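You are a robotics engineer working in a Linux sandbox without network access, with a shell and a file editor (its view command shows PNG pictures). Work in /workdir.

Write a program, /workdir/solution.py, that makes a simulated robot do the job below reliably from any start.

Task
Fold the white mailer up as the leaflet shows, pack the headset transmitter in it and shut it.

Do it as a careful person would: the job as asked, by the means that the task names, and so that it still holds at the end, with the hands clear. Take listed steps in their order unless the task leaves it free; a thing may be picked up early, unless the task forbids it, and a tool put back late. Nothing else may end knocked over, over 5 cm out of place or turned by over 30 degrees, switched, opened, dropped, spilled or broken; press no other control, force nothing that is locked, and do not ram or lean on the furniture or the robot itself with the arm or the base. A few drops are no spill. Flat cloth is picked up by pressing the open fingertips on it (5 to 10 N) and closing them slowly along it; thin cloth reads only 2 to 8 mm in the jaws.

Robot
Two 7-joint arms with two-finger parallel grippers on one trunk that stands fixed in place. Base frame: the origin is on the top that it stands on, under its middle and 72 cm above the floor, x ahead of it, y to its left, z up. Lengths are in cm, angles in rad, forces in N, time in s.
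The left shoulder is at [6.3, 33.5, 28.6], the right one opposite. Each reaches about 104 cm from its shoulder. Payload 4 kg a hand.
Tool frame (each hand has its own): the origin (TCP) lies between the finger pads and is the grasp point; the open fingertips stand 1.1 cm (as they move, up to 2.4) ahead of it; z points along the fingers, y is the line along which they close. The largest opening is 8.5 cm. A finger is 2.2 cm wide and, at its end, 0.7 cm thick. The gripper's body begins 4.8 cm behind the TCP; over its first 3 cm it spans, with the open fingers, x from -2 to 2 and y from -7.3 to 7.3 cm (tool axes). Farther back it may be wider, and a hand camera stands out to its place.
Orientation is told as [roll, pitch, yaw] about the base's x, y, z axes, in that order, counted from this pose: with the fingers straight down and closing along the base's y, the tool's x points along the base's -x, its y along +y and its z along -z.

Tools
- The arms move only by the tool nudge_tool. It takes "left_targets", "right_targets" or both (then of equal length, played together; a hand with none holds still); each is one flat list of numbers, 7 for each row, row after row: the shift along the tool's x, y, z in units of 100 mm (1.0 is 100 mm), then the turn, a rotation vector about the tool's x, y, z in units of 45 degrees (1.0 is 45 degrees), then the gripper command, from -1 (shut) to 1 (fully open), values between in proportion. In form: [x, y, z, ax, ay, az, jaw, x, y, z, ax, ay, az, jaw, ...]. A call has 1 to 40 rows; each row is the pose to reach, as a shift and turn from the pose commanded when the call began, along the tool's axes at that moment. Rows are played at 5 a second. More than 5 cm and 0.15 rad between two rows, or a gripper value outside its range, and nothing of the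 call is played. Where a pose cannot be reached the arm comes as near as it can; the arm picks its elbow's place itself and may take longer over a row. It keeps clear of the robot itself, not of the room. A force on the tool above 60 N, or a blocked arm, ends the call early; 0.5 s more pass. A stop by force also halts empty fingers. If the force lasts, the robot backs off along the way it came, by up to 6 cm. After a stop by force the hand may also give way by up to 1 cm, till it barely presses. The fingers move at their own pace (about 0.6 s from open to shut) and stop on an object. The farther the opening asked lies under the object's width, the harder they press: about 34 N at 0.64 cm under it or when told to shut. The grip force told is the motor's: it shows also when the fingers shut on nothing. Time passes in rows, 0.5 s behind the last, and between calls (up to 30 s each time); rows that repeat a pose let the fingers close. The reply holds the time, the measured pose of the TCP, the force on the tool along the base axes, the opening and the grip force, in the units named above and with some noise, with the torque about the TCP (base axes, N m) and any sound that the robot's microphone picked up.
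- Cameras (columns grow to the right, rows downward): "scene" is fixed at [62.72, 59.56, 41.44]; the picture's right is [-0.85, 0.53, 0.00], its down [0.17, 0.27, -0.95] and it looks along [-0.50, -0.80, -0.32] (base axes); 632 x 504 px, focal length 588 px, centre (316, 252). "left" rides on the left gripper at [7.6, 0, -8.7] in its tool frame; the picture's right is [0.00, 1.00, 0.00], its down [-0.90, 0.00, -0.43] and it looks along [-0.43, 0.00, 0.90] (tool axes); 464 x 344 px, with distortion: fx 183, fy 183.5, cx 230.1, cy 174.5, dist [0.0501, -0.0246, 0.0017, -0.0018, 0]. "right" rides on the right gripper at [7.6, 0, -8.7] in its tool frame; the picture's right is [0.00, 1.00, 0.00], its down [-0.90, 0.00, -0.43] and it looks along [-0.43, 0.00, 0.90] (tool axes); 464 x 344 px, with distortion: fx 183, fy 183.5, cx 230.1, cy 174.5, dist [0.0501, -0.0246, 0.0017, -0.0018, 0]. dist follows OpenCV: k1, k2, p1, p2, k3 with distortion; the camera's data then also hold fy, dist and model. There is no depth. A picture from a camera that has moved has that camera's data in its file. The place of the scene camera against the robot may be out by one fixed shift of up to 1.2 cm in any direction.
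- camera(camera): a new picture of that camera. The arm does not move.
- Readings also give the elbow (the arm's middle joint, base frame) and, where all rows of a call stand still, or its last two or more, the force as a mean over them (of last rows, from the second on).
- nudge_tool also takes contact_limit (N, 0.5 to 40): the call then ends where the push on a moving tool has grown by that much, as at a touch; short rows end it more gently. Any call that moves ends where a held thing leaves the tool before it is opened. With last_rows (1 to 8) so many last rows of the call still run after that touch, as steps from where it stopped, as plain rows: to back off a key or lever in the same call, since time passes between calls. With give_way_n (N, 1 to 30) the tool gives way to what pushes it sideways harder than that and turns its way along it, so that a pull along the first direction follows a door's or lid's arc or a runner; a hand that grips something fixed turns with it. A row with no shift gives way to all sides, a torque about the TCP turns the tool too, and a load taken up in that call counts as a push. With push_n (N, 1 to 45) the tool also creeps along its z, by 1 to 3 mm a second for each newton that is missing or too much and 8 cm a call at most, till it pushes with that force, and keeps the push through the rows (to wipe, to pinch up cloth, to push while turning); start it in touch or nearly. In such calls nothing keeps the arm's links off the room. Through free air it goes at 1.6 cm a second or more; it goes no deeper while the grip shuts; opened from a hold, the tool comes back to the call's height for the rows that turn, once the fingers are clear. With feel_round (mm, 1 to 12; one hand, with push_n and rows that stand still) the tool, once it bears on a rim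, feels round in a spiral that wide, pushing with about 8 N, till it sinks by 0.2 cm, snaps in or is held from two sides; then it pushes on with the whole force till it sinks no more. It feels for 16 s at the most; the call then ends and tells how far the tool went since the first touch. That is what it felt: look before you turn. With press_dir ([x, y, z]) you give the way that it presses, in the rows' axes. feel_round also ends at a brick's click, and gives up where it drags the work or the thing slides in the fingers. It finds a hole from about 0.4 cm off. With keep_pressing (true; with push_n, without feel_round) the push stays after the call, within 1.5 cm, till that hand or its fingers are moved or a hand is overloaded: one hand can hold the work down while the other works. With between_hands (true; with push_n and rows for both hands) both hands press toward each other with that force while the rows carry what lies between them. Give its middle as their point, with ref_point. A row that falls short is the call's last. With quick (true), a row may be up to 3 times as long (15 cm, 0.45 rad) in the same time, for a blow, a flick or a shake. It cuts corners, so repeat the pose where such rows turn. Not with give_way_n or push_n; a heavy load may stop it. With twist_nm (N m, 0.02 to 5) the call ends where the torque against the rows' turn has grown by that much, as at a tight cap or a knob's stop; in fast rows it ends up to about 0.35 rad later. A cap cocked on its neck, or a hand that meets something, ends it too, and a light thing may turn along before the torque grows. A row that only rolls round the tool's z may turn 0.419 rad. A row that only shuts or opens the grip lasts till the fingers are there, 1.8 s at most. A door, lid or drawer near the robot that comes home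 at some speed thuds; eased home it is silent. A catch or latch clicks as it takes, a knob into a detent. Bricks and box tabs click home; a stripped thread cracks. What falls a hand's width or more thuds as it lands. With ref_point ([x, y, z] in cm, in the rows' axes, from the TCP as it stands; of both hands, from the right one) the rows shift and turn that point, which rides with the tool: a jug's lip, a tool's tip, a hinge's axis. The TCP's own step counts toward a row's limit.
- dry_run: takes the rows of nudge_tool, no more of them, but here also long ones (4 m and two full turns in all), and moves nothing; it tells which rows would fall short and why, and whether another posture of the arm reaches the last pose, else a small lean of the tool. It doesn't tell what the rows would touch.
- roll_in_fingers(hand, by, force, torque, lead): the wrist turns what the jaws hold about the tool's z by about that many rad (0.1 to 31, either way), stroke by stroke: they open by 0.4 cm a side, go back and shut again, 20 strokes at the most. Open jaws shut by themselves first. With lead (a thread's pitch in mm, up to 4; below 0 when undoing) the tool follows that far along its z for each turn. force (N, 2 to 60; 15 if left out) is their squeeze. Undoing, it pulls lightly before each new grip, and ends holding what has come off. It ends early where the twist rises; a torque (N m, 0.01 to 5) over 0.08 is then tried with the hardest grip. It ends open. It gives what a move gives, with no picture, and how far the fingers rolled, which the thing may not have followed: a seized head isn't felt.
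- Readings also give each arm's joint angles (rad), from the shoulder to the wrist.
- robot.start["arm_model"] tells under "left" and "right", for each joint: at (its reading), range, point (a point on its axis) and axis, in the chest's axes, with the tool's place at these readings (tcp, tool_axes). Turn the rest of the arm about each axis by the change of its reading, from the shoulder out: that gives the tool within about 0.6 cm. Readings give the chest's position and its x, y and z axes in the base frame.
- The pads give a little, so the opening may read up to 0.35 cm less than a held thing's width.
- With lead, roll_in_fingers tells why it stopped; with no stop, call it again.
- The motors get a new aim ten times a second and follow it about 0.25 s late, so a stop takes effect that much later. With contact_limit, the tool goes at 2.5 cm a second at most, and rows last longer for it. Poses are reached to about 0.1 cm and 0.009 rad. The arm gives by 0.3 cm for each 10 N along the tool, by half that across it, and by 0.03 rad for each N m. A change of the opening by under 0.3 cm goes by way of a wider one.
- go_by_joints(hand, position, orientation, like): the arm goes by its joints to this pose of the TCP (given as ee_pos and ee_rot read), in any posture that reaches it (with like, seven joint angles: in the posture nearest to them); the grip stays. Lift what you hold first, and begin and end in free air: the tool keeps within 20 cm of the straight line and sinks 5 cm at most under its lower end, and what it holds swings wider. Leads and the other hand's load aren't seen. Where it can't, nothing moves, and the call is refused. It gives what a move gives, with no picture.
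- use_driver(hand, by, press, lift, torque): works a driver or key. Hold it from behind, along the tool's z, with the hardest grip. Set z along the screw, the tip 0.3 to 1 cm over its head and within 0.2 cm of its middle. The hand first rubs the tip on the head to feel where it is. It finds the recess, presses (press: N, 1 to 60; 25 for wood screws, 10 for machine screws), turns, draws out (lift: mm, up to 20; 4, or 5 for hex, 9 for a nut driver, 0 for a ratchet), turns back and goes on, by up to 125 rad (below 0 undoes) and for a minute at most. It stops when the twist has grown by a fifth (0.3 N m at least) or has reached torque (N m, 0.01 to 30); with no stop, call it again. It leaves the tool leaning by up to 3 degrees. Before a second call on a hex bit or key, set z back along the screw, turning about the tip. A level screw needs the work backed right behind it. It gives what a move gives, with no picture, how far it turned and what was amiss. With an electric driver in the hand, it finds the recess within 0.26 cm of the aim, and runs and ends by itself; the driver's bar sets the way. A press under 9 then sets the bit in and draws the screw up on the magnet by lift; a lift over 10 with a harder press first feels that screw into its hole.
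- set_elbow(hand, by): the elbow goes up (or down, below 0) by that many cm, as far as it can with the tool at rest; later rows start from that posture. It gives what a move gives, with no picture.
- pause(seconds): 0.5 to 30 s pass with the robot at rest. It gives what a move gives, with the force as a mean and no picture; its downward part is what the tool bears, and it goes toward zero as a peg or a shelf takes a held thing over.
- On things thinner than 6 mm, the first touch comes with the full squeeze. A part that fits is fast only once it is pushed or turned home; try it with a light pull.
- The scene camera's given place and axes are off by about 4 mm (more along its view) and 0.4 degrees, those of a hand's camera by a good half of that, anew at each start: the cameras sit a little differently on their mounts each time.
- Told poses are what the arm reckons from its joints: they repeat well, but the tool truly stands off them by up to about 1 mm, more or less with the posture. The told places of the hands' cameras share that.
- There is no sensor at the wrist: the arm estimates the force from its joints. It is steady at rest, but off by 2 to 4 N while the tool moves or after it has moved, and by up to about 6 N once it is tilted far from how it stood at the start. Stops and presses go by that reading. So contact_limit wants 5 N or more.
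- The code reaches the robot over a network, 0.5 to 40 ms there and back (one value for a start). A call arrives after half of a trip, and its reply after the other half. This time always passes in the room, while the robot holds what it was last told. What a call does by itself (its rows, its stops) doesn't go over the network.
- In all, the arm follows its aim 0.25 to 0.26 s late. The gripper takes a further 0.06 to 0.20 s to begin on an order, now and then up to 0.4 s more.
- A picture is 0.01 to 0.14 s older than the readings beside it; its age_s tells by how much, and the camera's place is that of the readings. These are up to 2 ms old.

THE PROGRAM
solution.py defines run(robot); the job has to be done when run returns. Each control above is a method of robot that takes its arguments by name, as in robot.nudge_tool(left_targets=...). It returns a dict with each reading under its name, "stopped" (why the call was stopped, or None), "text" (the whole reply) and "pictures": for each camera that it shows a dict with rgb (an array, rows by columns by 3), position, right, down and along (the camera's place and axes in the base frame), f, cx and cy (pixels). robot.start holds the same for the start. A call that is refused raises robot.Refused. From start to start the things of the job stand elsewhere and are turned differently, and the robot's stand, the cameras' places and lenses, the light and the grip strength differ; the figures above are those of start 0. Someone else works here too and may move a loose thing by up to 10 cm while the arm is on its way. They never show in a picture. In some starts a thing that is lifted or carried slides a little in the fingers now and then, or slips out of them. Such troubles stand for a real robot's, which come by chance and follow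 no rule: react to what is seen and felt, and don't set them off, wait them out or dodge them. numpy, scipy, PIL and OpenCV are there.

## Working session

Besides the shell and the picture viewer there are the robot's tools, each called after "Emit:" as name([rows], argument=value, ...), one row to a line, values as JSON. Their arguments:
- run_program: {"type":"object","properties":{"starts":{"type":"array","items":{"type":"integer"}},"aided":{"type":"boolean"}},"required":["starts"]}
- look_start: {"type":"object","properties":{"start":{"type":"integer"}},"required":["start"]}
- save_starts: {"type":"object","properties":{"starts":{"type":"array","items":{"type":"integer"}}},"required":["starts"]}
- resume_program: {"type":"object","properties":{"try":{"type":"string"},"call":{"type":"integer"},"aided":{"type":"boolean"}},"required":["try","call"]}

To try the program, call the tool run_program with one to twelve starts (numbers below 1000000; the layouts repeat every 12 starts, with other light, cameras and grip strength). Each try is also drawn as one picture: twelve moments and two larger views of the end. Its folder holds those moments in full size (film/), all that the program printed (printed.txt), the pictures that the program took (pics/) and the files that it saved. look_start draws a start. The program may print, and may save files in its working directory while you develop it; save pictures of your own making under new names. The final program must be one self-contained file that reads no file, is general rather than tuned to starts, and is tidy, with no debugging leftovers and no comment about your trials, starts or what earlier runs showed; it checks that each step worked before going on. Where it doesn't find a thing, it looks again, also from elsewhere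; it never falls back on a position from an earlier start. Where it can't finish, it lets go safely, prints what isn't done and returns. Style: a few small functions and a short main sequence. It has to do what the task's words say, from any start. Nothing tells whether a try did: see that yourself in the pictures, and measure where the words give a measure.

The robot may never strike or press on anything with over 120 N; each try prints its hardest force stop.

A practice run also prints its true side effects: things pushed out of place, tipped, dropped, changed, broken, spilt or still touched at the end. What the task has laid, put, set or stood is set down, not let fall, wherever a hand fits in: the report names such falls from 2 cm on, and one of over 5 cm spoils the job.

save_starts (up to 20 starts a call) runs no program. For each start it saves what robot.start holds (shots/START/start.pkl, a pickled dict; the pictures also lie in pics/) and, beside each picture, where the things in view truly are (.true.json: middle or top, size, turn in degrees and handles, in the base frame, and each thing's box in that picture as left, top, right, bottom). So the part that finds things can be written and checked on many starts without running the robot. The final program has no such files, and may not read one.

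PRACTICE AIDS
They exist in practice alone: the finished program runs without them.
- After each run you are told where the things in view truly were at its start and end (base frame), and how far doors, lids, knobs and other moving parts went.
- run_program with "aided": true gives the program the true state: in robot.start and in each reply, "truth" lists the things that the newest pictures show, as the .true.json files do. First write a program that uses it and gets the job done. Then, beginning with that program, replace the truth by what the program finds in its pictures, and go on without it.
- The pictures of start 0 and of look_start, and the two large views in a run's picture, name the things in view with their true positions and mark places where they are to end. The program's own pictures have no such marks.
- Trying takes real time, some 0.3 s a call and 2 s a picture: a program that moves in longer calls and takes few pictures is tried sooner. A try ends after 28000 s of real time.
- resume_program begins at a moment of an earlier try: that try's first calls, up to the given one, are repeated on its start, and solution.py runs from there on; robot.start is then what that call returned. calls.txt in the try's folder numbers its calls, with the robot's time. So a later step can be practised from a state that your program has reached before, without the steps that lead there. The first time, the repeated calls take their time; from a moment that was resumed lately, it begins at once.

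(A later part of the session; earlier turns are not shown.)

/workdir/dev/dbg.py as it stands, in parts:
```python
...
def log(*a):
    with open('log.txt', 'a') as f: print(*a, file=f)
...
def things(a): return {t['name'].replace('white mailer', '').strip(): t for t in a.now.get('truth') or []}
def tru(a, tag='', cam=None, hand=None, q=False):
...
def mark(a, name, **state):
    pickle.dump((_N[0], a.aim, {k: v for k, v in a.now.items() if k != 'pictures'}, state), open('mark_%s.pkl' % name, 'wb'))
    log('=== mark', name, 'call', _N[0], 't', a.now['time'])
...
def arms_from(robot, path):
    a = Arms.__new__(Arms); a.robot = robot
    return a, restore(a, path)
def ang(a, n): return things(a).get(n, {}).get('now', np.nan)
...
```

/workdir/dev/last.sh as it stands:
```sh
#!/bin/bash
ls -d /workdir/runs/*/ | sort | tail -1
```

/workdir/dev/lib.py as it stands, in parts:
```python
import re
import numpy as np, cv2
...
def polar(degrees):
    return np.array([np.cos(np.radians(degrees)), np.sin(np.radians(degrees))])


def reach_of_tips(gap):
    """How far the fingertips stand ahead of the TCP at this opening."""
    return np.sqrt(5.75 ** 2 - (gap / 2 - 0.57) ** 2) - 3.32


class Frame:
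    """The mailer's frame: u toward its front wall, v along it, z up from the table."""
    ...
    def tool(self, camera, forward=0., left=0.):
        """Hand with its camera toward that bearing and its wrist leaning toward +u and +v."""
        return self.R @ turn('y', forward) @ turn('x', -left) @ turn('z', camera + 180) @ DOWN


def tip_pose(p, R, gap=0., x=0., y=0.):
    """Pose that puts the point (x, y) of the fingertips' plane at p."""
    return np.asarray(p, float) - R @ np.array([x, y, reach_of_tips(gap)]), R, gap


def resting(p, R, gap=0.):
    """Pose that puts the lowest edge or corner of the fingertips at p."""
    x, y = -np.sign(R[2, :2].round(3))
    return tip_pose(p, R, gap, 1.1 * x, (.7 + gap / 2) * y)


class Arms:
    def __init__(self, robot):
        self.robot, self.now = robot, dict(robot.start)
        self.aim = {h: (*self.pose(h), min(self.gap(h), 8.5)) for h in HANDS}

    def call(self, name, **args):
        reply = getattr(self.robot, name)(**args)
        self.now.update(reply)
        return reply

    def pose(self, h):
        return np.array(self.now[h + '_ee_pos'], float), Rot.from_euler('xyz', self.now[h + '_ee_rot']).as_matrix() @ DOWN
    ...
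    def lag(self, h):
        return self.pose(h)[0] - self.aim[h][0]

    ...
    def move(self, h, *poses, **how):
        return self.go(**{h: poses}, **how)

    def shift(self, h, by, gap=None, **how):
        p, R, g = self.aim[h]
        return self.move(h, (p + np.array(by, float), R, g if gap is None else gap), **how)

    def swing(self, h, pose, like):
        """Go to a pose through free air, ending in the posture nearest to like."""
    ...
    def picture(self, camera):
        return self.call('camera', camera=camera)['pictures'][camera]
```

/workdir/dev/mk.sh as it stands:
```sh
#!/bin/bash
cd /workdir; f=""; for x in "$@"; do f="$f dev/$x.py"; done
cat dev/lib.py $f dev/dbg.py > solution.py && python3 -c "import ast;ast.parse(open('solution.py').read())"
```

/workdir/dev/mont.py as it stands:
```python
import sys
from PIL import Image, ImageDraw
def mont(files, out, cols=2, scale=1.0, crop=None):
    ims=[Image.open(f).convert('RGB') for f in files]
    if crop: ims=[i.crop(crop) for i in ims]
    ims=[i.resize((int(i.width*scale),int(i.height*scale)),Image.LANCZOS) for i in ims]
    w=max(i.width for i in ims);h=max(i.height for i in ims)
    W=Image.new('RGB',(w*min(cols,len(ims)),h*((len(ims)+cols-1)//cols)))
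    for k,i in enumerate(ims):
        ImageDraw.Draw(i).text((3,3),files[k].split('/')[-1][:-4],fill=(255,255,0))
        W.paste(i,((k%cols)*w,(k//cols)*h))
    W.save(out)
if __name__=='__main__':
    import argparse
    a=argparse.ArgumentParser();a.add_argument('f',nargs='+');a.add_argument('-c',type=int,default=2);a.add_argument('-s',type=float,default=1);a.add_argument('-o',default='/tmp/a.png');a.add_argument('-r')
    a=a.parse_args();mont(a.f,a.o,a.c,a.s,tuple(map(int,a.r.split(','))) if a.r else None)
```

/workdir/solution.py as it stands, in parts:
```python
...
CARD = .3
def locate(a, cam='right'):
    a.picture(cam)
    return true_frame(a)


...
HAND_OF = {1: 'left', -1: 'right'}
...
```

```bash
cd /workdir
python3 - <<'E'
s=open('dev/lib.py').read()
s=s.replace("""        self.robot, self.now = robot, dict(robot.start)
""","""        self.robot, self.now, self.clicks = robot, dict(robot.start), 0
""").replace("""        self.now.update(reply)
        return reply
""","""        self.now.update(reply)
        self.clicks += 'click' in reply.get('text', '')
        return reply
""")
open('dev/lib.py','w').write(s)
s=open('dev/dbg.py').read()
s=s.replace("a.robot = robot\n","a.robot = robot; a.clicks = 0\n")
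open('dev/dbg.py','w').write(s)
E
cat > dev/p3.py <<'E'


SHOULDER = np.array([6.3, -33.5, 28.6])
RIM = 5.38
BALLS = np.array([[0, 5.5, -6.5, 2], [0, -5.5, -6.5, 2], [7.6, 0, -8.7, 3], [-3.5, 0, -10, 2.5], [-4, 0, -19, 4.6], [0, 0, -31, 6]])


def seat_tabs(a, box, side):
    h, R, clicks = HAND_OF[side], box.tool(0, 6), a.clicks
    for gap in (.85, .7, .95):
        a.shift(h, (0, 0, 0), gap=gap, still=3)
        tru(a, 'eased %s gap %s grip %s' % (gap, a.gap(h), a.now[h + '_gripper_force']), None, h)
        a.shift(h, (0, 0, -.6), step=.2)
        tru(a, 'slid', None, h)
        a.shift(h, (0, 0, -.6), step=.2)
        tru(a, 'slid', None, h)
        if a.clicks > clicks:
            break
        a.shift(h, (0, 0, 1.2), step=.4)
        tru(a, 'up', None, h)
    a.shift(h, (0, 0, 0), gap=2.6, still=2)
    a.move(h, tip_pose(box(1, side * 7.95, 7), R, 2.6))
    a.move(h, resting(box(1, side * 7.85, 6.6), R), still=2)
    tru(a, 'over', None, h)
    for z in (5.4, 5.1, 4.8, 4.65):
        a.move(h, resting(box(1, side * 7.85, z), R), step=.4, still=1)
        tru(a, 'seat %s' % z, None, h)
    a.move(h, resting(box(1, side * 7.85, 7), R))
    tru(a, 'seated', 'scene', h)


def grip_wall(a, box, side, u=1., lean=6):
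    h, R = HAND_OF[side], box.tool(0, lean)
    a.move(h, tip_pose(box(u, side * 7.95, 7.5), R, 4.), still=1)
    a.move(h, tip_pose(box(u, side * 7.95, 2.8), R, 4.))
    a.move(h, tip_pose(box(u, side * 7.95, 2.8), R, 0.), still=4)
    tru(a, 'wall gap %s' % a.gap(h), None, h, True)


def let_go(a, h, gap=3.5, by=6.):
    p, R, g = a.aim[h]
    p = p + R[:, 2] * (reach_of_tips(g) - reach_of_tips(gap))
    a.move(h, (p, R, gap), still=2)
    a.move(h, (p - by * R[:, 2], R, gap))


def fold_wing(a, box, side):
    h, other = HAND_OF[side], HAND_OF[-side]
    R = box.tool(90 * side, 0, -20 * side)
    def lid(z, gap):
        return tip_pose(box(-5.25, -side * (1.5 + .36 * (z - 14.3)), z), R, gap)
    a.move(other, tip_pose(box(4, -side * 9, 22), box.tool(45 * side, 0, -15 * side), 4.), lid(22, 4.))
    a.move(other, lid(14.3, 4.))
    a.move(other, lid(14.3, 0.), still=4)
    a.shift(other, (0, 0, -.3))
    tru(a, 'lid gap %s' % a.gap(other), 'scene', other, True)
    R = box.tool(0, 30, 20 * side)
    def place(u, v, z=11.5):
        return tip_pose(box(u, side * v, z), R)
    def at(angle):
        out, inward = np.interp(angle, (50, 100), (3.4, 3.)) * polar(angle) + 1.15 * polar(angle - 90)
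        return place(inward - 5.25, 7.1 + out)
    a.move(h, place(0, 15, 13), place(-8.5, 14.5), place(-8.5, 10.5))
    tru(a, 'at wing', 'scene', h, True)
    for angles in ((0, 20, 40, 60), (80, 100, 120, 135), (145, 154,)):
        a.move(h, *map(at, angles), step=1.2)
        tru(a, 'wing %d' % angles[-1], None, h)
    a.call('pause', seconds=4)
    a.move(h, at(140), at(110), at(80), at(55), step=1.5)
    a.move(h, place(0, 14, 13))
    tru(a, 'released', other, h)
    let_go(a, other, 3.5, 8.)
    a.move(other, tip_pose(box(4, -side * 9, 22), box.tool(45 * side, 0, -15 * side), 4.), tip_pose(box(4, -side * 13, 15), box.tool(0, 15, -10 * side), 4.))
    tru(a, 'free', 'scene', other)


def hold_rim(a, box):
    """Press two fingertips of the right hand on the outer edge of the side wall, clear of the lid's way."""
    R = box.tool(-90, 0, -18)
    def at(z):
        return tip_pose(box(0, -8.8, z), R, 6.)
    a.move('right', at(10), at(6.4))
    a.move('right', at(RIM - 1), step=.5, still=1)
    tru(a, 'rim', 'scene', 'right', True)


def lid_point(lid, tuck, r):
    """Point of the tuck's middle plane, r from its crease, as (u, z)."""
    return np.array([-5.25, 5.2]) + 10 * polar(90 - lid) + r * polar(90 - lid - tuck)


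def crease_tuck(a, box):
    def at(lid, tuck, r=1.6, gap=0.):
        u, z = lid_point(lid, tuck, r)
        return tip_pose(box(u, 3 + .18 * (r - 1.6), z), box.tool(-90, lid + tuck, 10), gap)
    a.move('left', tip_pose(box(4, 9, 22), box.tool(-45, 0, 10), 4.), at(0, 0, 6.5, 4.), at(0, 0, gap=4.))
    a.move('left', at(0, 0), still=4)
    tru(a, 'tuck gap %s' % a.gap('left'), 'scene', 'left', True)
    for k in (1, 2, 3, 4):
        a.move('left', at(-12.5 * (k - .5), 27.5 * (k - .5)), at(-12.5 * k, 27.5 * k), step=1.5)
        tru(a, 'bend', None, 'left')
    a.picture('scene')
    a.call('pause', seconds=3)
    a.move('left', at(-40, 90), at(-28, 63), step=1.5)
    let_go(a, 'left', 3.5, 6.)
    tru(a, 'creased', 'scene', 'left', True)


def posture(pose):
    """Joint angles near those of the right arm when it reaches this pose with its elbow up."""
    p, R, _ = pose
    x, y, _ = p - 31 * R[:, 2] - SHOULDER
    azimuth = np.arctan2(y, x)
    return [azimuth, .4, 0, 2, 0, .9, (np.arctan2(R[1, 0], R[0, 0]) - azimuth + np.pi) % (2 * np.pi) - np.pi]


def clearance(pose, wall):
    """Room that the right hand has to the wall, the table, the leaflet, its own stand and the mast."""
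    p, R, _ = pose
    c = p + BALLS[:, :3] @ R.T
    stand = np.linalg.norm(c[:, :2] - SHOULDER[:2], axis=1) - np.where(c[:, 2] > 20, 7, 5)
    room = np.min([c[:, 1] - wall, c[:, 2], c[:, 0] + 12, stand, np.linalg.norm(c[:, :2], axis=1) - 7.5], 0) - BALLS[:, 3]
    return min(room.min(), np.linalg.norm(c[-1] - SHOULDER) - 23.6)


def grasp_pose(thing, lean, tilt, up=0.):
    R = thing.tool(0, lean, tilt)
    z = max(1.3, .35 + 1.1 * abs(R[2, 0]) + 3.1 * abs(R[2, 1]))
    return tip_pose(thing(-.5 * np.tan(np.radians(lean)), 0, z + up), R, 4.8)[:2]


def best_grasp(thing, wall):
    def merit(grasp):
        spin, lean, tilt = grasp
        pose = (*grasp_pose(Frame(thing.x, thing.y, thing.yaw + spin), lean, tilt), 0)
        skew = abs((spin + 90) % 180 - 90)
        return min(clearance(pose, wall), 2.5) - skew / 30 - abs(tilt) / 12 - lean / 25 - 9 * (abs(posture(pose)[6]) > 2.6)
    spins = [way + skew for way in (0, 180) for skew in (-20, -10, 0, 10, 20)]
    spin, lean, tilt = max(itertools.product(spins, range(0, 46, 5), (-12, -6, 0, 6, 12)), key=merit)
    return Frame(thing.x, thing.y, thing.yaw + spin), lean, tilt


def find_transmitter(a):
    a.picture('scene')
    t = things(a)['headset transmitter']
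    return Frame(t['centre'][0], t['centre'][1], t['yaw'])


def pack(a, box, wall):
    spot = Frame(box.x - 1, box.y - 17.5, 0)
    for _ in range(3):
        thing, lean, tilt = best_grasp(find_transmitter(a), wall)
        log('grasp', thing.x, thing.y, thing.yaw, lean, tilt)
        p, R = grasp_pose(thing, lean, tilt)
        near = (p + [2, 3, 12], R, 7.5)
        a.swing('right', near, posture(near))
        a.picture('right')
        a.move('right', (p + [0, 0, 4], R, 7.5), (p, R, 7.5))
        a.move('right', (p, R, 3.5), still=4)
        tru(a, 'gripped %s' % a.gap('right'), 'scene', 'right', True)
        if lean > 10 or tilt:
            a.move('right', (p + [0, 0, 1.5], R, 3.5), (*grasp_pose(spot, lean, tilt, 1.5), 3.5), carrying=True)
            a.move('right', (*grasp_pose(spot, lean, tilt, .05), 3.5), step=.5, still=1, carrying=True)
            tru(a, 'down', 'scene', 'right', True)
            a.shift('right', (0, 0, 0), gap=7.5, still=2)
            a.shift('right', (0, 0, 10))
            tru(a, 'left it', 'right', 'right')
            continue
        def at(u, v, up, gap=3.5):
            return (*grasp_pose(Frame(*box(u, v, 0)[:2], box.yaw + 90), lean, 0, up + CARD), gap)
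        a.move('right', (p + [0, 0, 7], R, 3.5), at(2.5, -12, 6.5), at(2.2, 0, 6.2), at(.4, 0, 5), carrying=True)
        tru(a, 'entry', 'scene', 'right', True)
        a.move('right', at(.4, 0, 1), step=1.5, carrying=True)
        a.move('right', at(.4, 0, 0), step=.5, still=1, carrying=True)
        tru(a, 'down', 'scene', 'right')
        a.move('right', at(.4, 0, 0, 5.4), still=3)
        a.move('right', at(.4, 0, 4, 5.4), at(2.5, 0, 7, 5.4), at(3, -10, 10, 5.4))
        tru(a, 'left it', 'right', 'right')
        return


def shut(a, box):
    R = box.tool(-90, 17, 15)
    def front(u, z):
        return tip_pose(box(u, 2, z), R, 5.3, x=-1.1, y=-2.65)
    def rear(u, z):
        return tip_pose(box(u, 2, z), R, 8., x=-1.1, y=4.)
    def on_tuck(lid, tuck):
        return front(*lid_point(lid, tuck, 3.3) + .15 * polar(180 - lid - tuck))
    a.move('left', front(0, 22), front(-10.5, 22), front(-10.5, 17.2))
    tru(a, 'behind', 'scene', 'left', True)
    for way in ((-15, 62), (0, 62), (15, 62), (30, 64), (40, 70), (48, 86), (52, 100), (56, 109), (62, 109), (68, 106)):
        a.move('left', on_tuck(*way), step=1.2, still=1)
        tru(a, 'shut %s' % (way,), 'scene' if way[0] in (0, 40, 56, 68) else None, 'left')
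        if np.linalg.norm(a.lag('left')) > .8:
            return
    for way in ((-.6, 7.1), (-.4, 6.2), (-.3, 5.4), (-.3, 4.9)):
        a.move('left', rear(*way), step=.6, still=1)
        tru(a, 'press %s' % (way,), None, 'left')
        if np.linalg.norm(a.lag('left')) > 1:
            break
    a.picture('scene')
    a.call('pause', seconds=8)
    a.move('left', rear(-.3, 6.5), step=.5)
    a.move('left', rear(-.3, 16))
    tru(a, 'off', 'scene', 'left')
    a.shift('right', (0, 0, 3))
    a.shift('right', (4, -8, 8))
    a.call('pause', seconds=10)
    tru(a, 'end', 'scene', 'right')
    a.picture('left')
E
sed -i 's/^import re$/import itertools, re/' dev/lib.py
cat > dev/x3.py <<'E'


def run(robot):
    a, _ = arms_from(robot, '/workdir/runs/022_start0/mark_rolled2.pkl')
    box = locate(a, 'scene')
    log(box.x, box.y, box.yaw)
    seat_tabs(a, box, -1)
    if ang(a, 'left wall top') < 84: return
    grip_wall(a, box, -1)
    seat_tabs(a, box, 1)
    a.shift('left', (3, 5, 6))
    box = Frame(22.5, 5, 0)
    a.move('right', tip_pose(box(1, -7.95, 2.9), box.tool(0, 6)), tip_pose(box(1, -7.95, 2.8), box.tool(0, 6)), step=1.5, carrying=True)
    let_go(a, 'right')
    a.shift('right', (3, -4, 6))
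    tru(a, 'moved', 'scene')
    mark(a, 'moved')
    box = locate(a, 'scene')
    fold_wing(a, box, 1)
    fold_wing(a, box, -1)
    mark(a, 'wings')
    box = locate(a, 'scene')
    hold_rim(a, box)
    crease_tuck(a, box)
    mark(a, 'tuck')
    a.move('left', tip_pose(box(14, 20, 22), box.tool(0, 15), 4.))
    a.shift('right', (0, -2, 10))
    box = locate(a, 'scene')
    pack(a, box, -48)
    mark(a, 'packed')
    a.move('right', tip_pose(box(3, -12, 12), box.tool(0), 6.))
    box = locate(a, 'scene')
    hold_rim(a, box)
    mark(a, 'held')
    a.move('left', tip_pose(box(6, 10, 24), box.tool(-45, 15, 10), 4.))
    shut(a, box)
    mark(a, 'shut')
E
dev/mk.sh p1 p2 p3 x3; python3 - <<'E'
exec(open('/workdir/solution.py').read())
L=[(23.2,-35.9,133,-48.5),(17.5,-33.5,-142,-49),(17.6,-33.8,-89,-46.5),(20.7,-36.6,-54,-47.5),(21.3,-31.1,177,-45.5),(16.7,-32.1,180,-45.5),(17.8,-25.1,36,-45),(-.4,-22.9,37,-42),(16.9,-28.5,-76,-45),(17.7,-35.4,-111,-49),(26.2,-27.1,91,-47),(16.3,-29.8,178,-47.5),(21.5,-12.5,0,-47),(21.5,-12.5,20,-47),(20.9,-12.5,-20,-47)]
import time
for l in L:
    t=time.time()
    f,le,ti=best_grasp(Frame(*l[:3]),l[3]); print(l,f.yaw-l[2],le,ti,round(clearance((*grasp_pose(f,le,ti),0),l[3]),1),round(time.time()-t,2))
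b=Frame(0,0,0); R=b.tool(-90,17,15); print(R)
E
```

```text
(23.2, -35.9, 133, -48.5) 180 15 6 2.7 0.04
(17.5, -33.5, -142, -49) 180 30 0 2.5 0.04
(17.6, -33.8, -89, -46.5) 160 35 -6 2.6 0.04
(20.7, -36.6, -54, -47.5) 10 15 12 2.1 0.04
(21.3, -31.1, 177, -45.5) 180 20 0 2.9 0.04
(16.7, -32.1, 180, -45.5) 180 30 0 3.1 0.04
(17.8, -25.1, 36, -45) 0 25 0 4.5 0.04
(-0.4, -22.9, 37, -42) 0 40 0 1.7 0.04
(16.9, -28.5, -76, -45) 160 35 0 2.8 0.04
(17.7, -35.4, -111, -49) 160 35 0 2.8 0.04
(26.2, -27.1, 91, -47) 0 20 0 3.1 0.04
(16.3, -29.8, 178, -47.5) 180 30 0 2.9 0.04
(21.5, -12.5, 0, -47) 0 0 0 3.0 0.04
(21.5, -12.5, 20, -47) 0 0 0 3.0 0.04
(20.9, -12.5, -20, -47) 0 0 0 2.6 0.04
[[ 0.08 -0.96 -0.28]
 [-0.97  0.   -0.26]
 [ 0.25  0.29 -0.92]]
```

Emit:
resume_program(try="022_start0", call=214, aided=true)

```text
start 0: the program ran to its end; ended at 299 s after 13 calls; force stops 0; side effects: mailer right side is still touched; mailer right inner is still touched; picture: runs/024_start0/film.png
truly, at the start (base frame, cm): white mailer middle [21.2, -1.5, 0.2], turned 98.0 degrees; headset transmitter middle [23.2, -35.9, 1.2], turned 133.0 degrees; white mailer inside top [20.9, -1.5, 0.3], turned 98.0 degrees; white mailer left front ear middle [30.3, -10.6, 0.2], turned to -0.0 degrees (shut 90.0, open 0.0); white mailer front wall middle [28.9, -0.4, 0.2], turned to 0.0 degrees (shut 90.0, open 0.0); white mailer left inner wall middle [23.6, -17.9, 0.2], turned to 0.0 degrees (shut 90.0, open 0.0); white mailer right front ear middle [27.4, 9.8, 0.2], turned to -0.0 degrees (shut 90.0, open 0.0); white mailer left wall top middle [23.2, -15.1, 0.2], turned to 0.0 degrees (shut 90.0, open 0.0)
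truly, at the end (base frame, cm): white mailer middle [29.3, 10.6, 0.2], turned 93.0 degrees; headset transmitter middle [23.2, -35.9, 1.2], turned 133.0 degrees; white mailer inside top [28.9, 10.6, 0.3], turned 93.0 degrees; white mailer right wall top middle [28.8, 18.6, 5.4], turned to 77.3 degrees (shut 90.0, open 0.0); white mailer right inner wall middle [28.8, 18.3, 2.9], turned to 103.1 degrees (shut 90.0, open 0.0); white mailer right outer wall middle [28.8, 18.9, 2.8], turned to 89.8 degrees (shut 90.0, open 0.0); white mailer right front ear middle [31.8, 18.8, 2.6], turned to 89.5 degrees (shut 90.0, open 0.0); white mailer left wall top middle [29.7, 2.6, 5.3], turned to 80.7 degrees (shut 90.0, open 0.0); white mailer left lid wing middle [24.4, 1.2, 10.4], turned to 0.3 degrees (shut 90.0, open 0.0); white mailer left inner wall middle [29.7, 3.0, 2.9], turned to 98.4 degrees (shut 90.0, open 0.0); white mailer left outer wall middle [29.7, 2.2, 2.7], turned to 89.5 degrees (shut 90.0, open 0.0); white mailer front wall middle [34.5, 10.9, 2.7], turned to 89.7 degrees (shut 90.0, open 0.0); white mailer right lid wing middle [23.4, 19.3, 10.5], turned to -0.7 degrees (shut 90.0, open 0.0); white mailer lid middle [23.9, 10.3, 10.4], turned to -0.2 degrees (shut 90.0, open 0.0); white mailer back wall middle [24.0, 10.3, 2.7], turned to 89.5 degrees (shut 90.0, open 0.0); white mailer tuck flap middle [23.8, 10.2, 17.6], turned to -0.0 degrees (shut 90.0, open 0.0)
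truly, parts that move: white mailer left front ear turns from 90 (shut) to 0 (open) degrees: -0 at the start, -0 to 90 on the way, 89.4 at the end; white mailer front wall turns from 90 (shut) to 0 (open) degrees: 0 at the start, 0 to 89.7 on the way, 89.7 at the end; white mailer left inner wall turns from 90 (shut) to 0 (open) degrees: 0 at the start, 0 to 110.1 on the way, 98.4 at the end; white mailer right front ear turns from 90 (shut) to 0 (open) degrees: -0 at the start, -0 to 89.5 on the way, 89.5 at the end; white mailer left wall top turns from 90 (shut) to 0 (open) degrees: 0 at the start, 0 to 80.7 on the way, 80.7 at the end; white mailer right wall top turns from 90 (shut) to 0 (open) degrees: 77.3 at the start, 77.3 to 77.3 on the way, 77.3 at the end; white mailer right inner wall turns from 90 (shut) to 0 (open) degrees: 103.1 at the start, 103.1 to 103.1 on the way, 103.1 at the end; white mailer right outer wall turns from 90 (shut) to 0 (open) degrees: 89.9 at the start, 89.8 to 89.9 on the way, 89.8 at the end
```

```bash
cd /workdir; cat $(dev/last.sh)log.txt | cut -c1-190
```

```text
29.24 10.62 3.361358635375435
[216] eased 0.85 gap 0.92 grip 16.5 r lag[-0.02  0.02 -0.  ] F[-1. -2. -0.] | BW=90 FW=90 LFE=90 LIW=109 LOW=90 LWT=71 M=[29.3,10.6,0.2]/93.0/0 RFE=90 RIW=103 RLW=-1 ROW=90 RWT=77 T=[23.2,-3
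[217] slid r lag[-0.01  0.03  0.59] F[-2. -4. 13.] | 
   ! heard: click, click
[218] slid r lag[-0.01  0.05  1.07] F[-3. -6. 24.] | LIW=100 LWT=80 M=[29.3,10.7,0.2]/93.0/0
[221] over r lag[ 0.   -0.02  0.02] F[-1.  0. -0.] | LIW=99 M=[29.3,10.6,0.2]/93.0/0
[222] seat 5.4 r lag[ 0.01 -0.01  0.07] F[-0. -0.  2.] | LFE=89
[223] seat 5.1 r lag[0.   0.06 0.3 ] F[-1.  0.  7.] | LFE=90
[224] seat 4.8 r lag[0.03 0.13 0.59] F[-1. -0. 14.] | 
[225] seat 4.65 r lag[0.04 0.14 0.73] F[-2. -1. 16.] | LWT=81
[227] seated r lag[0.03 0.01 0.03] F[ 0. -2.  0.] | LFE=89 LIW=98
```

```bash
cd /workdir; sed -i 's/for z in (5.4, 5.1, 4.8, 4.65):/for z in (5.4, 4.8, 4.5, 4.25):/; s/side \* 7.85/side * 7.75/g' dev/p3.py; sed -i 's/< 84: return/< 80: return/' dev/x3.py; dev/mk.sh p1 p2 p3 x3
```

```text
(no output)
```

Emit:
resume_program(try="022_start0", call=214, aided=true)

```text
start 0: the program ran to its end; ended at 500 s after 157 calls; force stops 0; side effects: none; picture: runs/025_start0/film.png
truly, at the start (base frame, cm): white mailer middle [21.2, -1.5, 0.2], turned 98.0 degrees; headset transmitter middle [23.2, -35.9, 1.2], turned 133.0 degrees; white mailer inside top [20.9, -1.5, 0.3], turned 98.0 degrees; white mailer left front ear middle [30.3, -10.6, 0.2], turned to -0.0 degrees (shut 90.0, open 0.0); white mailer front wall middle [28.9, -0.4, 0.2], turned to 0.0 degrees (shut 90.0, open 0.0); white mailer left inner wall middle [23.6, -17.9, 0.2], turned to 0.0 degrees (shut 90.0, open 0.0); white mailer right front ear middle [27.4, 9.8, 0.2], turned to -0.0 degrees (shut 90.0, open 0.0); white mailer left wall top middle [23.2, -15.1, 0.2], turned to 0.0 degrees (shut 90.0, open 0.0)
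truly, at the end (base frame, cm): white mailer middle [22.7, 5.1, 0.2], turned 90.0 degrees; headset transmitter middle [23.2, 5.1, 1.5], turned 90.0 degrees; white mailer inside top [22.3, 5.1, 0.3], turned 90.0 degrees; white mailer tuck flap middle [17.5, 5.1, 16.5], turned to 64.3 degrees (shut 90.0, open 0.0); white mailer right lid wing middle [18.1, 12.3, 10.6], turned to 89.8 degrees (shut 90.0, open 0.0); white mailer lid middle [16.3, 5.1, 10.3], turned to -2.3 degrees (shut 90.0, open 0.0); white mailer left lid wing middle [18.2, -2.2, 10.6], turned to 88.1 degrees (shut 90.0, open 0.0); white mailer right wall top middle [22.7, 13.1, 5.2], turned to 92.9 degrees (shut 90.0, open 0.0); white mailer front wall middle [28.0, 5.1, 2.7], turned to 89.7 degrees (shut 90.0, open 0.0); white mailer left wall top middle [22.8, -3.0, 5.3], turned to 90.6 degrees (shut 90.0, open 0.0); white mailer right inner wall middle [22.7, 12.7, 2.7], turned to 86.3 degrees (shut 90.0, open 0.0); white mailer right outer wall middle [22.7, 13.4, 2.7], turned to 89.4 degrees (shut 90.0, open 0.0); white mailer back wall middle [17.3, 5.1, 2.7], turned to 84.6 degrees (shut 90.0, open 0.0); white mailer left inner wall middle [22.8, -2.6, 2.7], turned to 88.6 degrees (shut 90.0, open 0.0); white mailer right back ear middle [19.5, 13.1, 2.8], turned to 89.4 degrees (shut 90.0, open 0.0); white mailer left outer wall middle [22.8, -3.3, 2.7], turned to 89.4 degrees (shut 90.0, open 0.0)
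truly, parts that move: white mailer left front ear turns from 90 (shut) to 0 (open) degrees: -0 at the start, -0 to 90 on the way, 89.4 at the end; white mailer front wall turns from 90 (shut) to 0 (open) degrees: 0 at the start, 0 to 89.7 on the way, 89.7 at the end; white mailer left inner wall turns from 90 (shut) to 0 (open) degrees: 0 at the start, 0 to 110.1 on the way, 88.6 at the end; white mailer right front ear turns from 90 (shut) to 0 (open) degrees: -0 at the start, -0 to 89.8 on the way, 89.4 at the end; white mailer left wall top turns from 90 (shut) to 0 (open) degrees: 0 at the start, 0 to 93.4 on the way, 90.6 at the end; white mailer right wall top turns from 90 (shut) to 0 (open) degrees: 77.3 at the start, 77.2 to 94.4 on the way, 92.9 at the end; white mailer right inner wall turns from 90 (shut) to 0 (open) degrees: 103.1 at the start, 86.1 to 103.1 on the way, 86.3 at the end; white mailer right outer wall turns from 90 (shut) to 0 (open) degrees: 89.9 at the start, 89.4 to 90.4 on the way, 89.4 at the end
```

```bash
cd /workdir; cat $(dev/last.sh)log.txt | cut -c1-190
```

```text
29.24 10.62 3.361358635375435
[216] eased 0.85 gap 0.92 grip 16.5 r lag[-0.02  0.02 -0.  ] F[-1. -2. -0.] | BW=90 FW=90 LFE=90 LIW=109 LOW=90 LWT=71 M=[29.3,10.6,0.2]/93.0/0 RFE=90 RIW=103 RLW=-1 ROW=90 RWT=77 T=[23.2,-3
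[217] slid r lag[-0.01  0.03  0.59] F[-2. -4. 13.] | 
   ! heard: click, click
[218] slid r lag[-0.01  0.05  1.07] F[-3. -6. 24.] | LIW=100 LWT=80 M=[29.3,10.7,0.2]/93.0/0
[221] over r lag[-0.02 -0.02 -0.01] F[-1.  0. -0.] | LIW=99 M=[29.3,10.6,0.2]/93.0/0
[222] seat 5.4 r lag[0.01 0.04 0.04] F[-1. -1.  2.] | 
[223] seat 4.8 r lag[-0.02  0.14  0.58] F[-2. -0. 13.] | 
[224] seat 4.5 r lag[0.02 0.15 0.83] F[-3. -1. 17.] | LIW=95 LWT=86
[225] seat 4.25 r lag[-0.    0.18  0.98] F[-4. -3. 21.] | LIW=87 LWT=93
[227] seated r lag[-0.02 -0.03  0.01] F[ 0. -1.  1.] | LFE=89 LOW=89 LWT=92
[230] wall gap 0.96 r lag[ 0.03 -0.02 -0.01] F[-0. -1.  0.] q[ 0.83  0.7  -0.1   1.8  -0.02  0.72 -0.84] gap 0.96 | LFE=90 LIW=89 LOW=90
[231] eased 0.85 gap 0.96 grip 3.7 l lag[-0.02  0.04  0.01] F[-1.  2. -0.] | RIW=102 RWT=79
   ! stop stopped in row 3 (left hand): the held thing left the tool; the commanded pose is now the measured one
   ! heard: click, click
[233] slid l lag[0.01 0.01 0.17] F[-1.  1.  4.] | RIW=99 RWT=81
[234] slid l lag[0.1  0.01 0.25] F[-1.  1.  6.] | RIW=98 RWT=82
[237] over l lag[-0.02  0.    0.04] F[ 1. -1. -0.] | RFE=89 RIW=97
[238] seat 5.4 l lag[ 0.01 -0.03  0.08] F[-0. -1.  0.] | 
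[239] seat 4.8 l lag[ 0.02 -0.13  0.54] F[-2. -1. 16.] | RFE=90 RIW=95 RWT=86
[240] seat 4.5 l lag[-0.   -0.12  0.75] F[-3. -2. 20.] | RIW=86 RWT=94
[241] seat 4.25 l lag[-0.   -0.12  0.99] F[-4. -1. 29.] | 
[243] seated l lag[-0.    0.   -0.04] F[-0. -1. -1.] | RFE=89 RWT=93
[249] moved  | LFE=89 LOW=89 LWT=90 M=[22.6,5.0,0.2]/90.0/0 ROW=89
=== mark moved call 249 t 323.0
[255] lid gap 0.28 r lag[0.13 0.05 0.26] F[-2. -2.  4.] q[ 0.79  0.21 -0.41  2.25 -0.12  0.38  0.5 ] gap 0.28 | M=[22.7,5.0,0.2]/90.0/0 lid=1
[257] at wing l lag[-0.03 -0.06 -0.01] F[-1.  1. -0.] q[-0.19  0.4  -0.56  2.45 -0.44  0.75 -0.07] gap 0.0 | 
[258] wing 60 l lag[-0.04  0.05  0.03] F[-3.  2. -0.] | M=[22.9,4.9,0.2]/89.0/0 RLW=61 lid=0
[259] wing 135 l lag[-0.03  0.01  0.01] F[ 1.  3. -1.] | RLW=137
[260] wing 154 l lag[ 0.    0.08 -0.01] F[ 2.  1. -1.] | M=[22.9,4.9,0.2]/89.0/1 RLW=156 lid=1
[264] released l lag[-0.02  0.04 -0.  ] F[-0. -0. -0.] | M=[22.9,5.0,0.2]/90.0/0 RLW=90
[268] free r lag[0.06 0.04 0.01] F[-1.  0. -1.] | M=[22.8,5.0,0.2]/90.0/0 lid=0
[273] lid gap 0.28 l lag[ 0.02 -0.08  0.22] F[-1.  3.  7.] q[ 0.06  0.03 -0.86  2.47 -0.48  0.41  1.08] gap 0.28 | M=[22.6,5.0,0.2]/90.0/0 lid=1
[275] at wing r lag[0.04 0.02 0.07] F[-2. -1. -1.] q[ 0.37  0.41 -0.28  2.32 -0.72  0.76 -0.13] gap 0.0 | M=[22.6,4.9,0.2]/90.0/0
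[276] wing 60 r lag[-0.03  0.    0.08] F[-3. -2. -1.] | LLW=63 M=[22.8,5.1,0.2]/91.0/0 lid=0
[277] wing 135 r lag[ 0.12 -0.01  0.06] F[-0. -2.  1.] | LLW=134 M=[22.8,5.0,0.2]/91.0/0
[278] wing 154 r lag[0.13 0.01 0.07] F[ 2. -2.  0.] | LLW=152 M=[22.7,5.0,0.2]/90.0/0
[282] released r lag[ 0.07 -0.03  0.03] F[-0.  0. -1.] | LLW=88
[286] free l lag[0.   0.06 0.04] F[-1.  0. -0.] | 
=== mark wings call 286 t 376.4
[290] rim r lag[0.06 0.09 0.71] F[-1. -1. 21.] q[ 0.44  0.5  -0.53  2.45 -1.42 -0.04 -1.03] gap 6.12 | LOW=90
[293] tuck gap 0.32 l lag[-0.07  0.   -0.01] F[-1. -0.  0.] q[ 0.06 -0.   -0.95  2.3  -0.14  0.7   0.67] gap 0.32 | 
[294] bend l lag[0.06 0.01 0.12] F[2. 1. 3.] | BW=85 TF=22 lid=-3
[295] bend l lag[-0.02  0.02  0.28] F[1. 1. 9.] | BW=84 TF=50 lid=-15
[296] bend l lag[-0.2   0.    0.35] F[-3. -0. 10.] | TF=80 lid=-28
[297] bend l lag[-0.43  0.    0.36] F[-5. -1.  8.] | TF=108 lid=-41
[303] creased l lag[-0.03  0.04 -0.01] F[-1.  0. -1.] q[-0.14  0.45 -0.92  2.02 -0.22  1.16  0.86] gap 3.48 | LBE=90 TF=61 lid=-20
=== mark tuck call 303 t 398.7
   ! stop stopped in row 1 (right hand): the held thing left the tool; the commanded pose is now the measured one
grasp 23.2 -35.9 313.0 15 6
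[314] gripped 4.88 r lag[-0.03 -0.02  0.01] F[0. 0. 0.] q[-0.34  0.56 -0.09  2.45 -0.01  0.4  -0.54] gap 4.88 | LBE=89 LOW=89
[317] down r lag[ 0.02 -0.02  0.02] F[-1. -1.  0.] q[ 0.57  0.64 -0.28  2.21  0.09  0.57 -0.89] gap 4.88 | T=[21.8,-12.5,1.3]/-180.0
[320] left it r lag[-0.    0.02 -0.02] F[-1. -1.  0.] | RBE=89 T=[21.8,-12.5,1.2]/-179.0
grasp 21.8 -12.5 -179.0 0 0
[326] gripped 4.8 r lag[0.01 0.03 0.05] F[-2. -0.  1.] q[ 0.84  0.51 -0.09  2.46  0.23  0.18  2.02] gap 4.8 | 
[328] entry r lag[ 0.02  0.07 -0.01] F[-0. -3. -2.] q[ 1.3   0.56  0.22  1.93 -0.18  0.68  0.6 ] gap 4.8 | T=[23.2,5.0,6.5]/89.0
[331] down r lag[0.02 0.01 0.04] F[-2. -3.  1.] | M=[22.7,5.0,0.1]/90.0/0 T=[23.2,5.0,1.5]/89.0
[334] left it r lag[ 0.04 -0.02  0.06] F[-0.  0. -1.] | M=[22.7,5.0,0.2]/90.0/0
=== mark packed call 334 t 444.1
[339] rim r lag[0.09 0.14 0.71] F[-3. -4. 19.] q[ 1.31  0.48  0.62  2.48 -1.56  0.51 -0.85] gap 6.12 | LBE=90 LOW=90
=== mark held call 339 t 452.6
[342] behind l lag[-0.08 -0.04 -0.02] F[0. 0. 0.] q[ 0.    0.05 -0.96  2.32 -0.49  0.81  0.92] gap 5.28 | 
[343] shut (-15, 62) l lag[-0.03  0.03  0.01] F[-2.  0.  1.] | BW=85 TF=65 lid=-4
[345] shut (0, 62) l lag[-0.03 -0.01 -0.  ] F[-1. -1.  0.] | TF=66 lid=9
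[346] shut (15, 62) l lag[-0.06 -0.03 -0.05] F[-2.  0.  1.] | TF=72 lid=19
[347] shut (30, 64) l lag[-0.03 -0.03  0.03] F[-1.  0.  2.] | LBE=91 TF=87 lid=9
[349] shut (40, 70) l lag[-0.01  0.    0.15] F[ 1. -1.  6.] | TF=110 lid=18
[350] shut (48, 86) l lag[-0.08 -0.01  0.02] F[0. 0. 1.] | TF=83 lid=2
[351] shut (52, 100) l lag[-0.02  0.02  0.02] F[0. 0. 2.] | TF=98 lid=-1
[353] shut (56, 109) l lag[-0.    0.    0.07] F[ 0. -1.  2.] | TF=110 lid=-2
[354] shut (62, 109) l lag[-0.11 -0.03  0.01] F[-0.  0. -0.] | TF=64
[356] shut (68, 106) l lag[-0.11  0.05  0.01] F[-1. -1.  0.] | 
[357] press (-0.6, 7.1) l lag[-0.05  0.03 -0.04] F[-0.  1. -0.] | 
[358] press (-0.4, 6.2) l lag[-0.05  0.03 -0.07] F[-0. -1. -0.] | 
[359] press (-0.3, 5.4) l lag[-0.06 -0.06 -0.02] F[-1.  1.  2.] | 
[360] press (-0.3, 4.9) l lag[-0.1   0.01 -0.03] F[-0. -0.  1.] | 
[365] off l lag[-0.08 -0.03  0.04] F[ 0.  0. -1.] | M=[22.7,5.1,0.2]/90.0/0 T=[23.2,5.1,1.5]/90.0
   ! stop stopped in row 1 (right hand): the held thing left the tool; the commanded pose is now the measured one
[370] end r lag[ 0.06 -0.02 -0.05] F[-2.  1. -2.] | LBE=89 LOW=89 LWT=91
=== mark shut call 371 t 499.4
```

```bash
cd /workdir; ls runs/025_start0/pics/*.png | tail -22 | tr '\n' ' '; P=runs/025_start0/pics; python3 dev/mont.py $(ls $P/*_scene.png | tail -12 | head -9) -c 3 -s 1.5 -r 170,180,530,460
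```

```text
runs/025_start0/pics/349_scene.png runs/025_start0/pics/352_right.png runs/025_start0/pics/355_scene.png runs/025_start0/pics/358_scene.png runs/025_start0/pics/361_right.png runs/025_start0/pics/362_scene.png runs/025_start0/pics/364_right.png runs/025_start0/pics/367_scene.png runs/025_start0/pics/369_scene.png runs/025_start0/pics/372_scene.png runs/025_start0/pics/375_right.png runs/025_start0/pics/377_scene.png runs/025_start0/pics/380_scene.png runs/025_start0/pics/383_scene.png runs/025_start0/pics/386_scene.png runs/025_start0/pics/390_scene.png runs/025_start0/pics/394_scene.png runs/025_start0/pics/397_scene.png runs/025_start0/pics/402_scene.png runs/025_start0/pics/406_scene.png runs/025_start0/pics/411_scene.png runs/025_start0/pics/412_left.png 
```

View /tmp/a.png

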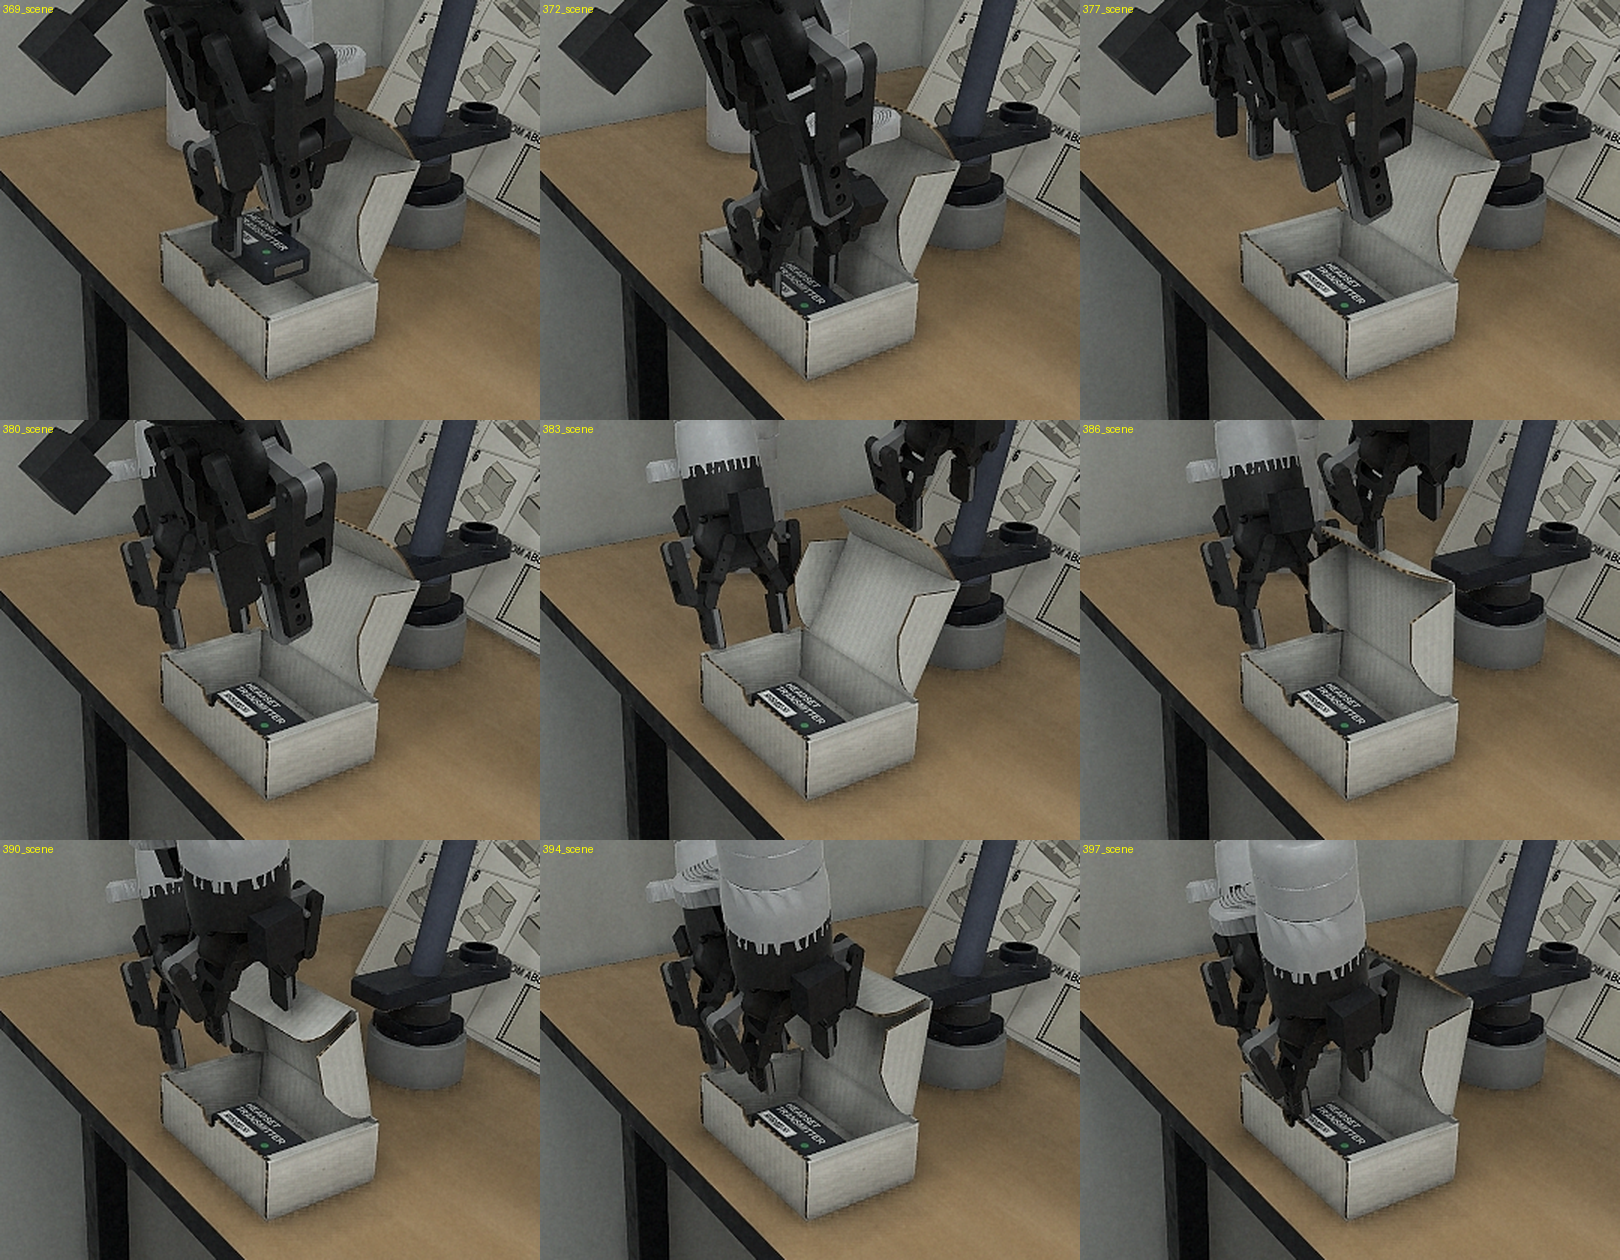

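```bash
cd /workdir; grep -n -E "^(33[6-9]|34[01]) " runs/025_start0/calls.txt; python3 - <<'E'
s=open('dev/p3.py').read()
i=s.index('def shut(a, box):')
s=s[:i]+'''def shut(a, box):
    """Bring the lid down with the rear finger while the front one steers the tuck in behind the front wall."""
    def on_lid(lid, s):
        return HINGE + s * polar(90 - lid) + .15 * polar(180 - lid)
    def hand(rear, lean, gap):
        return tip_pose(box(rear[0], 2, rear[1]), box.tool(-90, lean, 15), gap, x=-1.1, y=gap / 2)
    def straddle(lid, front):
        (along, off) = (front - on_lid(lid, 0)) @ np.array([polar(90 - lid), polar(180 - lid)]).T
        rear = on_lid(lid, along - np.sqrt(5.3 ** 2 - off ** 2))
        return hand(rear, np.degrees(np.arctan2(rear[1] - front[1], front[0] - rear[0])), 5.3)
    def steer(lid, tuck, r=3.3):
        return straddle(lid, lid_point(lid, tuck, r) + .15 * polar(180 - lid - tuck))
    a.move('left', hand((-3, 23), 12, 8.), hand((-10.8, 22), 12, 8.), hand((-10.8, 13.4), 10, 8.))
    tru(a, 'behind', 'scene', 'left', True)
    for lid, s, lean in ((-15, 8.6, 10), (0, 8.3, 10), (20, 7.5, 8), (40, 7, 0), (50, 7, -5), (57, 7, -8)):
        a.move('left', hand(on_lid(lid, s), lean, 8.), step=1.2)
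        tru(a, 'lid %s' % lid, 'scene' if lid in (20, 57) else None, 'left')
    a.move('left', *[hand(on_lid(57, 7), -8, gap) for gap in (7.5, 7., 6.6, 6.2, 5.75, 5.3)], still=1)
    tru(a, 'narrowed', 'scene', 'left', True)
    for way in ((57, 62), (57, 76), (57, 90), (57, 108), (64, 108), (70, 106, 2.8)):
        a.move('left', steer(*way), step=.6)
        tru(a, 'steer %s' % (way,), 'scene' if way[1] in (90, 106) else None, 'left')
    for lid, front in ((75, (4.8, 5.9)), (82, (5.2, 5.8)), (88, (5.3, 5.7)), (93, (5.3, 5.6)), (96, (5.3, 5.5))):
        a.move('left', straddle(lid, np.array(front)), step=.5)
        tru(a, 'press %s' % lid, 'scene' if lid in (82, 96) else None, 'left')
        if np.linalg.norm(a.lag('left')) > .8:
            break
    a.call('pause', seconds=8)
    a.shift('left', (0, 0, 1.5), step=.4)
    a.shift('left', (0, 0, 10))
    tru(a, 'off', 'scene', 'left')
    a.shift('right', (0, 0, 3))
    a.shift('right', (4, -8, 8))
    for _ in range(3):
        a.call('pause', seconds=10)
        tru(a, 'end', 'scene', 'right')
    a.picture('left')
'''
s=s.replace("RIM = 5.38\n","RIM = 5.38\nHINGE = np.array([-5.25, 5.2])\n").replace("return np.array([-5.25, 5.2]) + 10","return HINGE + 10")
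open('dev/p3.py','w').write(s)
E
cat > dev/x4.py <<'E'


def run(robot):
    a, _ = arms_from(robot, '/workdir/runs/025_start0/mark_held.pkl')
    box = locate(a, 'scene')
    log(box.x, box.y, box.yaw)
    a.move('left', tip_pose(box(6, 10, 24), box.tool(-45, 15, 10), 4.))
    shut(a, box)
    mark(a, 'shut')
E
dev/mk.sh p1 p2 p3 x4; python3 - <<'E'
exec(open('/workdir/solution.py').read())
class A:
    def move(s,h,*p,**k):
        for q,R,g in p:
            t=q+R[:,2]*reach_of_tips(g)-1.1*R[:,0]
            print((t+R[:,1]*g/2)[[0,2]],(t-R[:,1]*g/2)[[0,2]],g, 'wrist',np.linalg.norm(q-31*R[:,2]+[21.9,5,0]-[6.3,33.5,28.6]).round(1))
    def lag(s,h): return np.zeros(3)
    def __getattr__(s,n): return lambda *a,**k:None
tru=lambda *a:None
shut(A(),Frame(0,0,0))
E
```

```text
336:336 447.0 s camera
337:337 450.4 s nudge_tool
338:338 452.6 s nudge_tool
339:339 452.6 s camera
340:340 454.4 s nudge_tool
341:341 457.5 s nudge_tool
[-3. 23.] [ 4.83 21.34] 8.0 wrist 38.7
[-10.8  22. ] [-2.97 20.34] 8.0 wrist 33.9
[-10.8  13.4] [-2.92 12.01] 8.0 wrist 28.3
[-7.62 13.47] [ 0.26 12.08] 8.0 wrist 30.0
[-5.4 13.5] [ 2.48 12.11] 8.0 wrist 31.4
[-2.83 12.3 ] [ 5.1  11.19] 8.0 wrist 31.9
[-0.87 10.66] [ 7.13 10.66] 8.0 wrist 30.1
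[0.02 9.81] [ 7.99 10.51] 8.0 wrist 28.6
[0.54 9.14] [ 8.46 10.25] 8.0 wrist 27.7
[0.54 9.14] [ 7.97 10.18] 7.5 wrist 27.6
[0.54 9.14] [ 7.47 10.11] 7.0 wrist 27.4
[0.54 9.14] [ 7.07 10.06] 6.6 wrist 27.3
[0.54 9.14] [ 6.68 10.  ] 6.2 wrist 27.2
[0.54 9.14] [6.23 9.94] 5.75 wrist 27.1
[0.54 9.14] [5.79 9.88] 5.3 wrist 27.0
[0.8  9.31] [6.1  9.18] 5.3 wrist 30.3
[0.38 9.03] [5.65 8.51] 5.3 wrist 31.4
[-0.19  8.66] [5.06 7.96] 5.3 wrist 31.5
[-1.14  8.05] [4.14 7.5 ] 5.3 wrist 30.1
[-0.82  7.53] [4.35 6.34] 5.3 wrist 32.6
[-0.67  7.03] [4.49 5.84] 5.3 wrist 32.5
[-0.45  6.64] [4.8 5.9] 5.3 wrist 30.8
[-0.09  6.08] [5.2 5.8] 5.3 wrist 29.1
[0.   5.53] [5.3 5.7] 5.3 wrist 27.3
[0.03 5.07] [5.3 5.6] 5.3 wrist 25.8
[0.05 4.79] [5.3 5.5] 5.3 wrist 25.1
```

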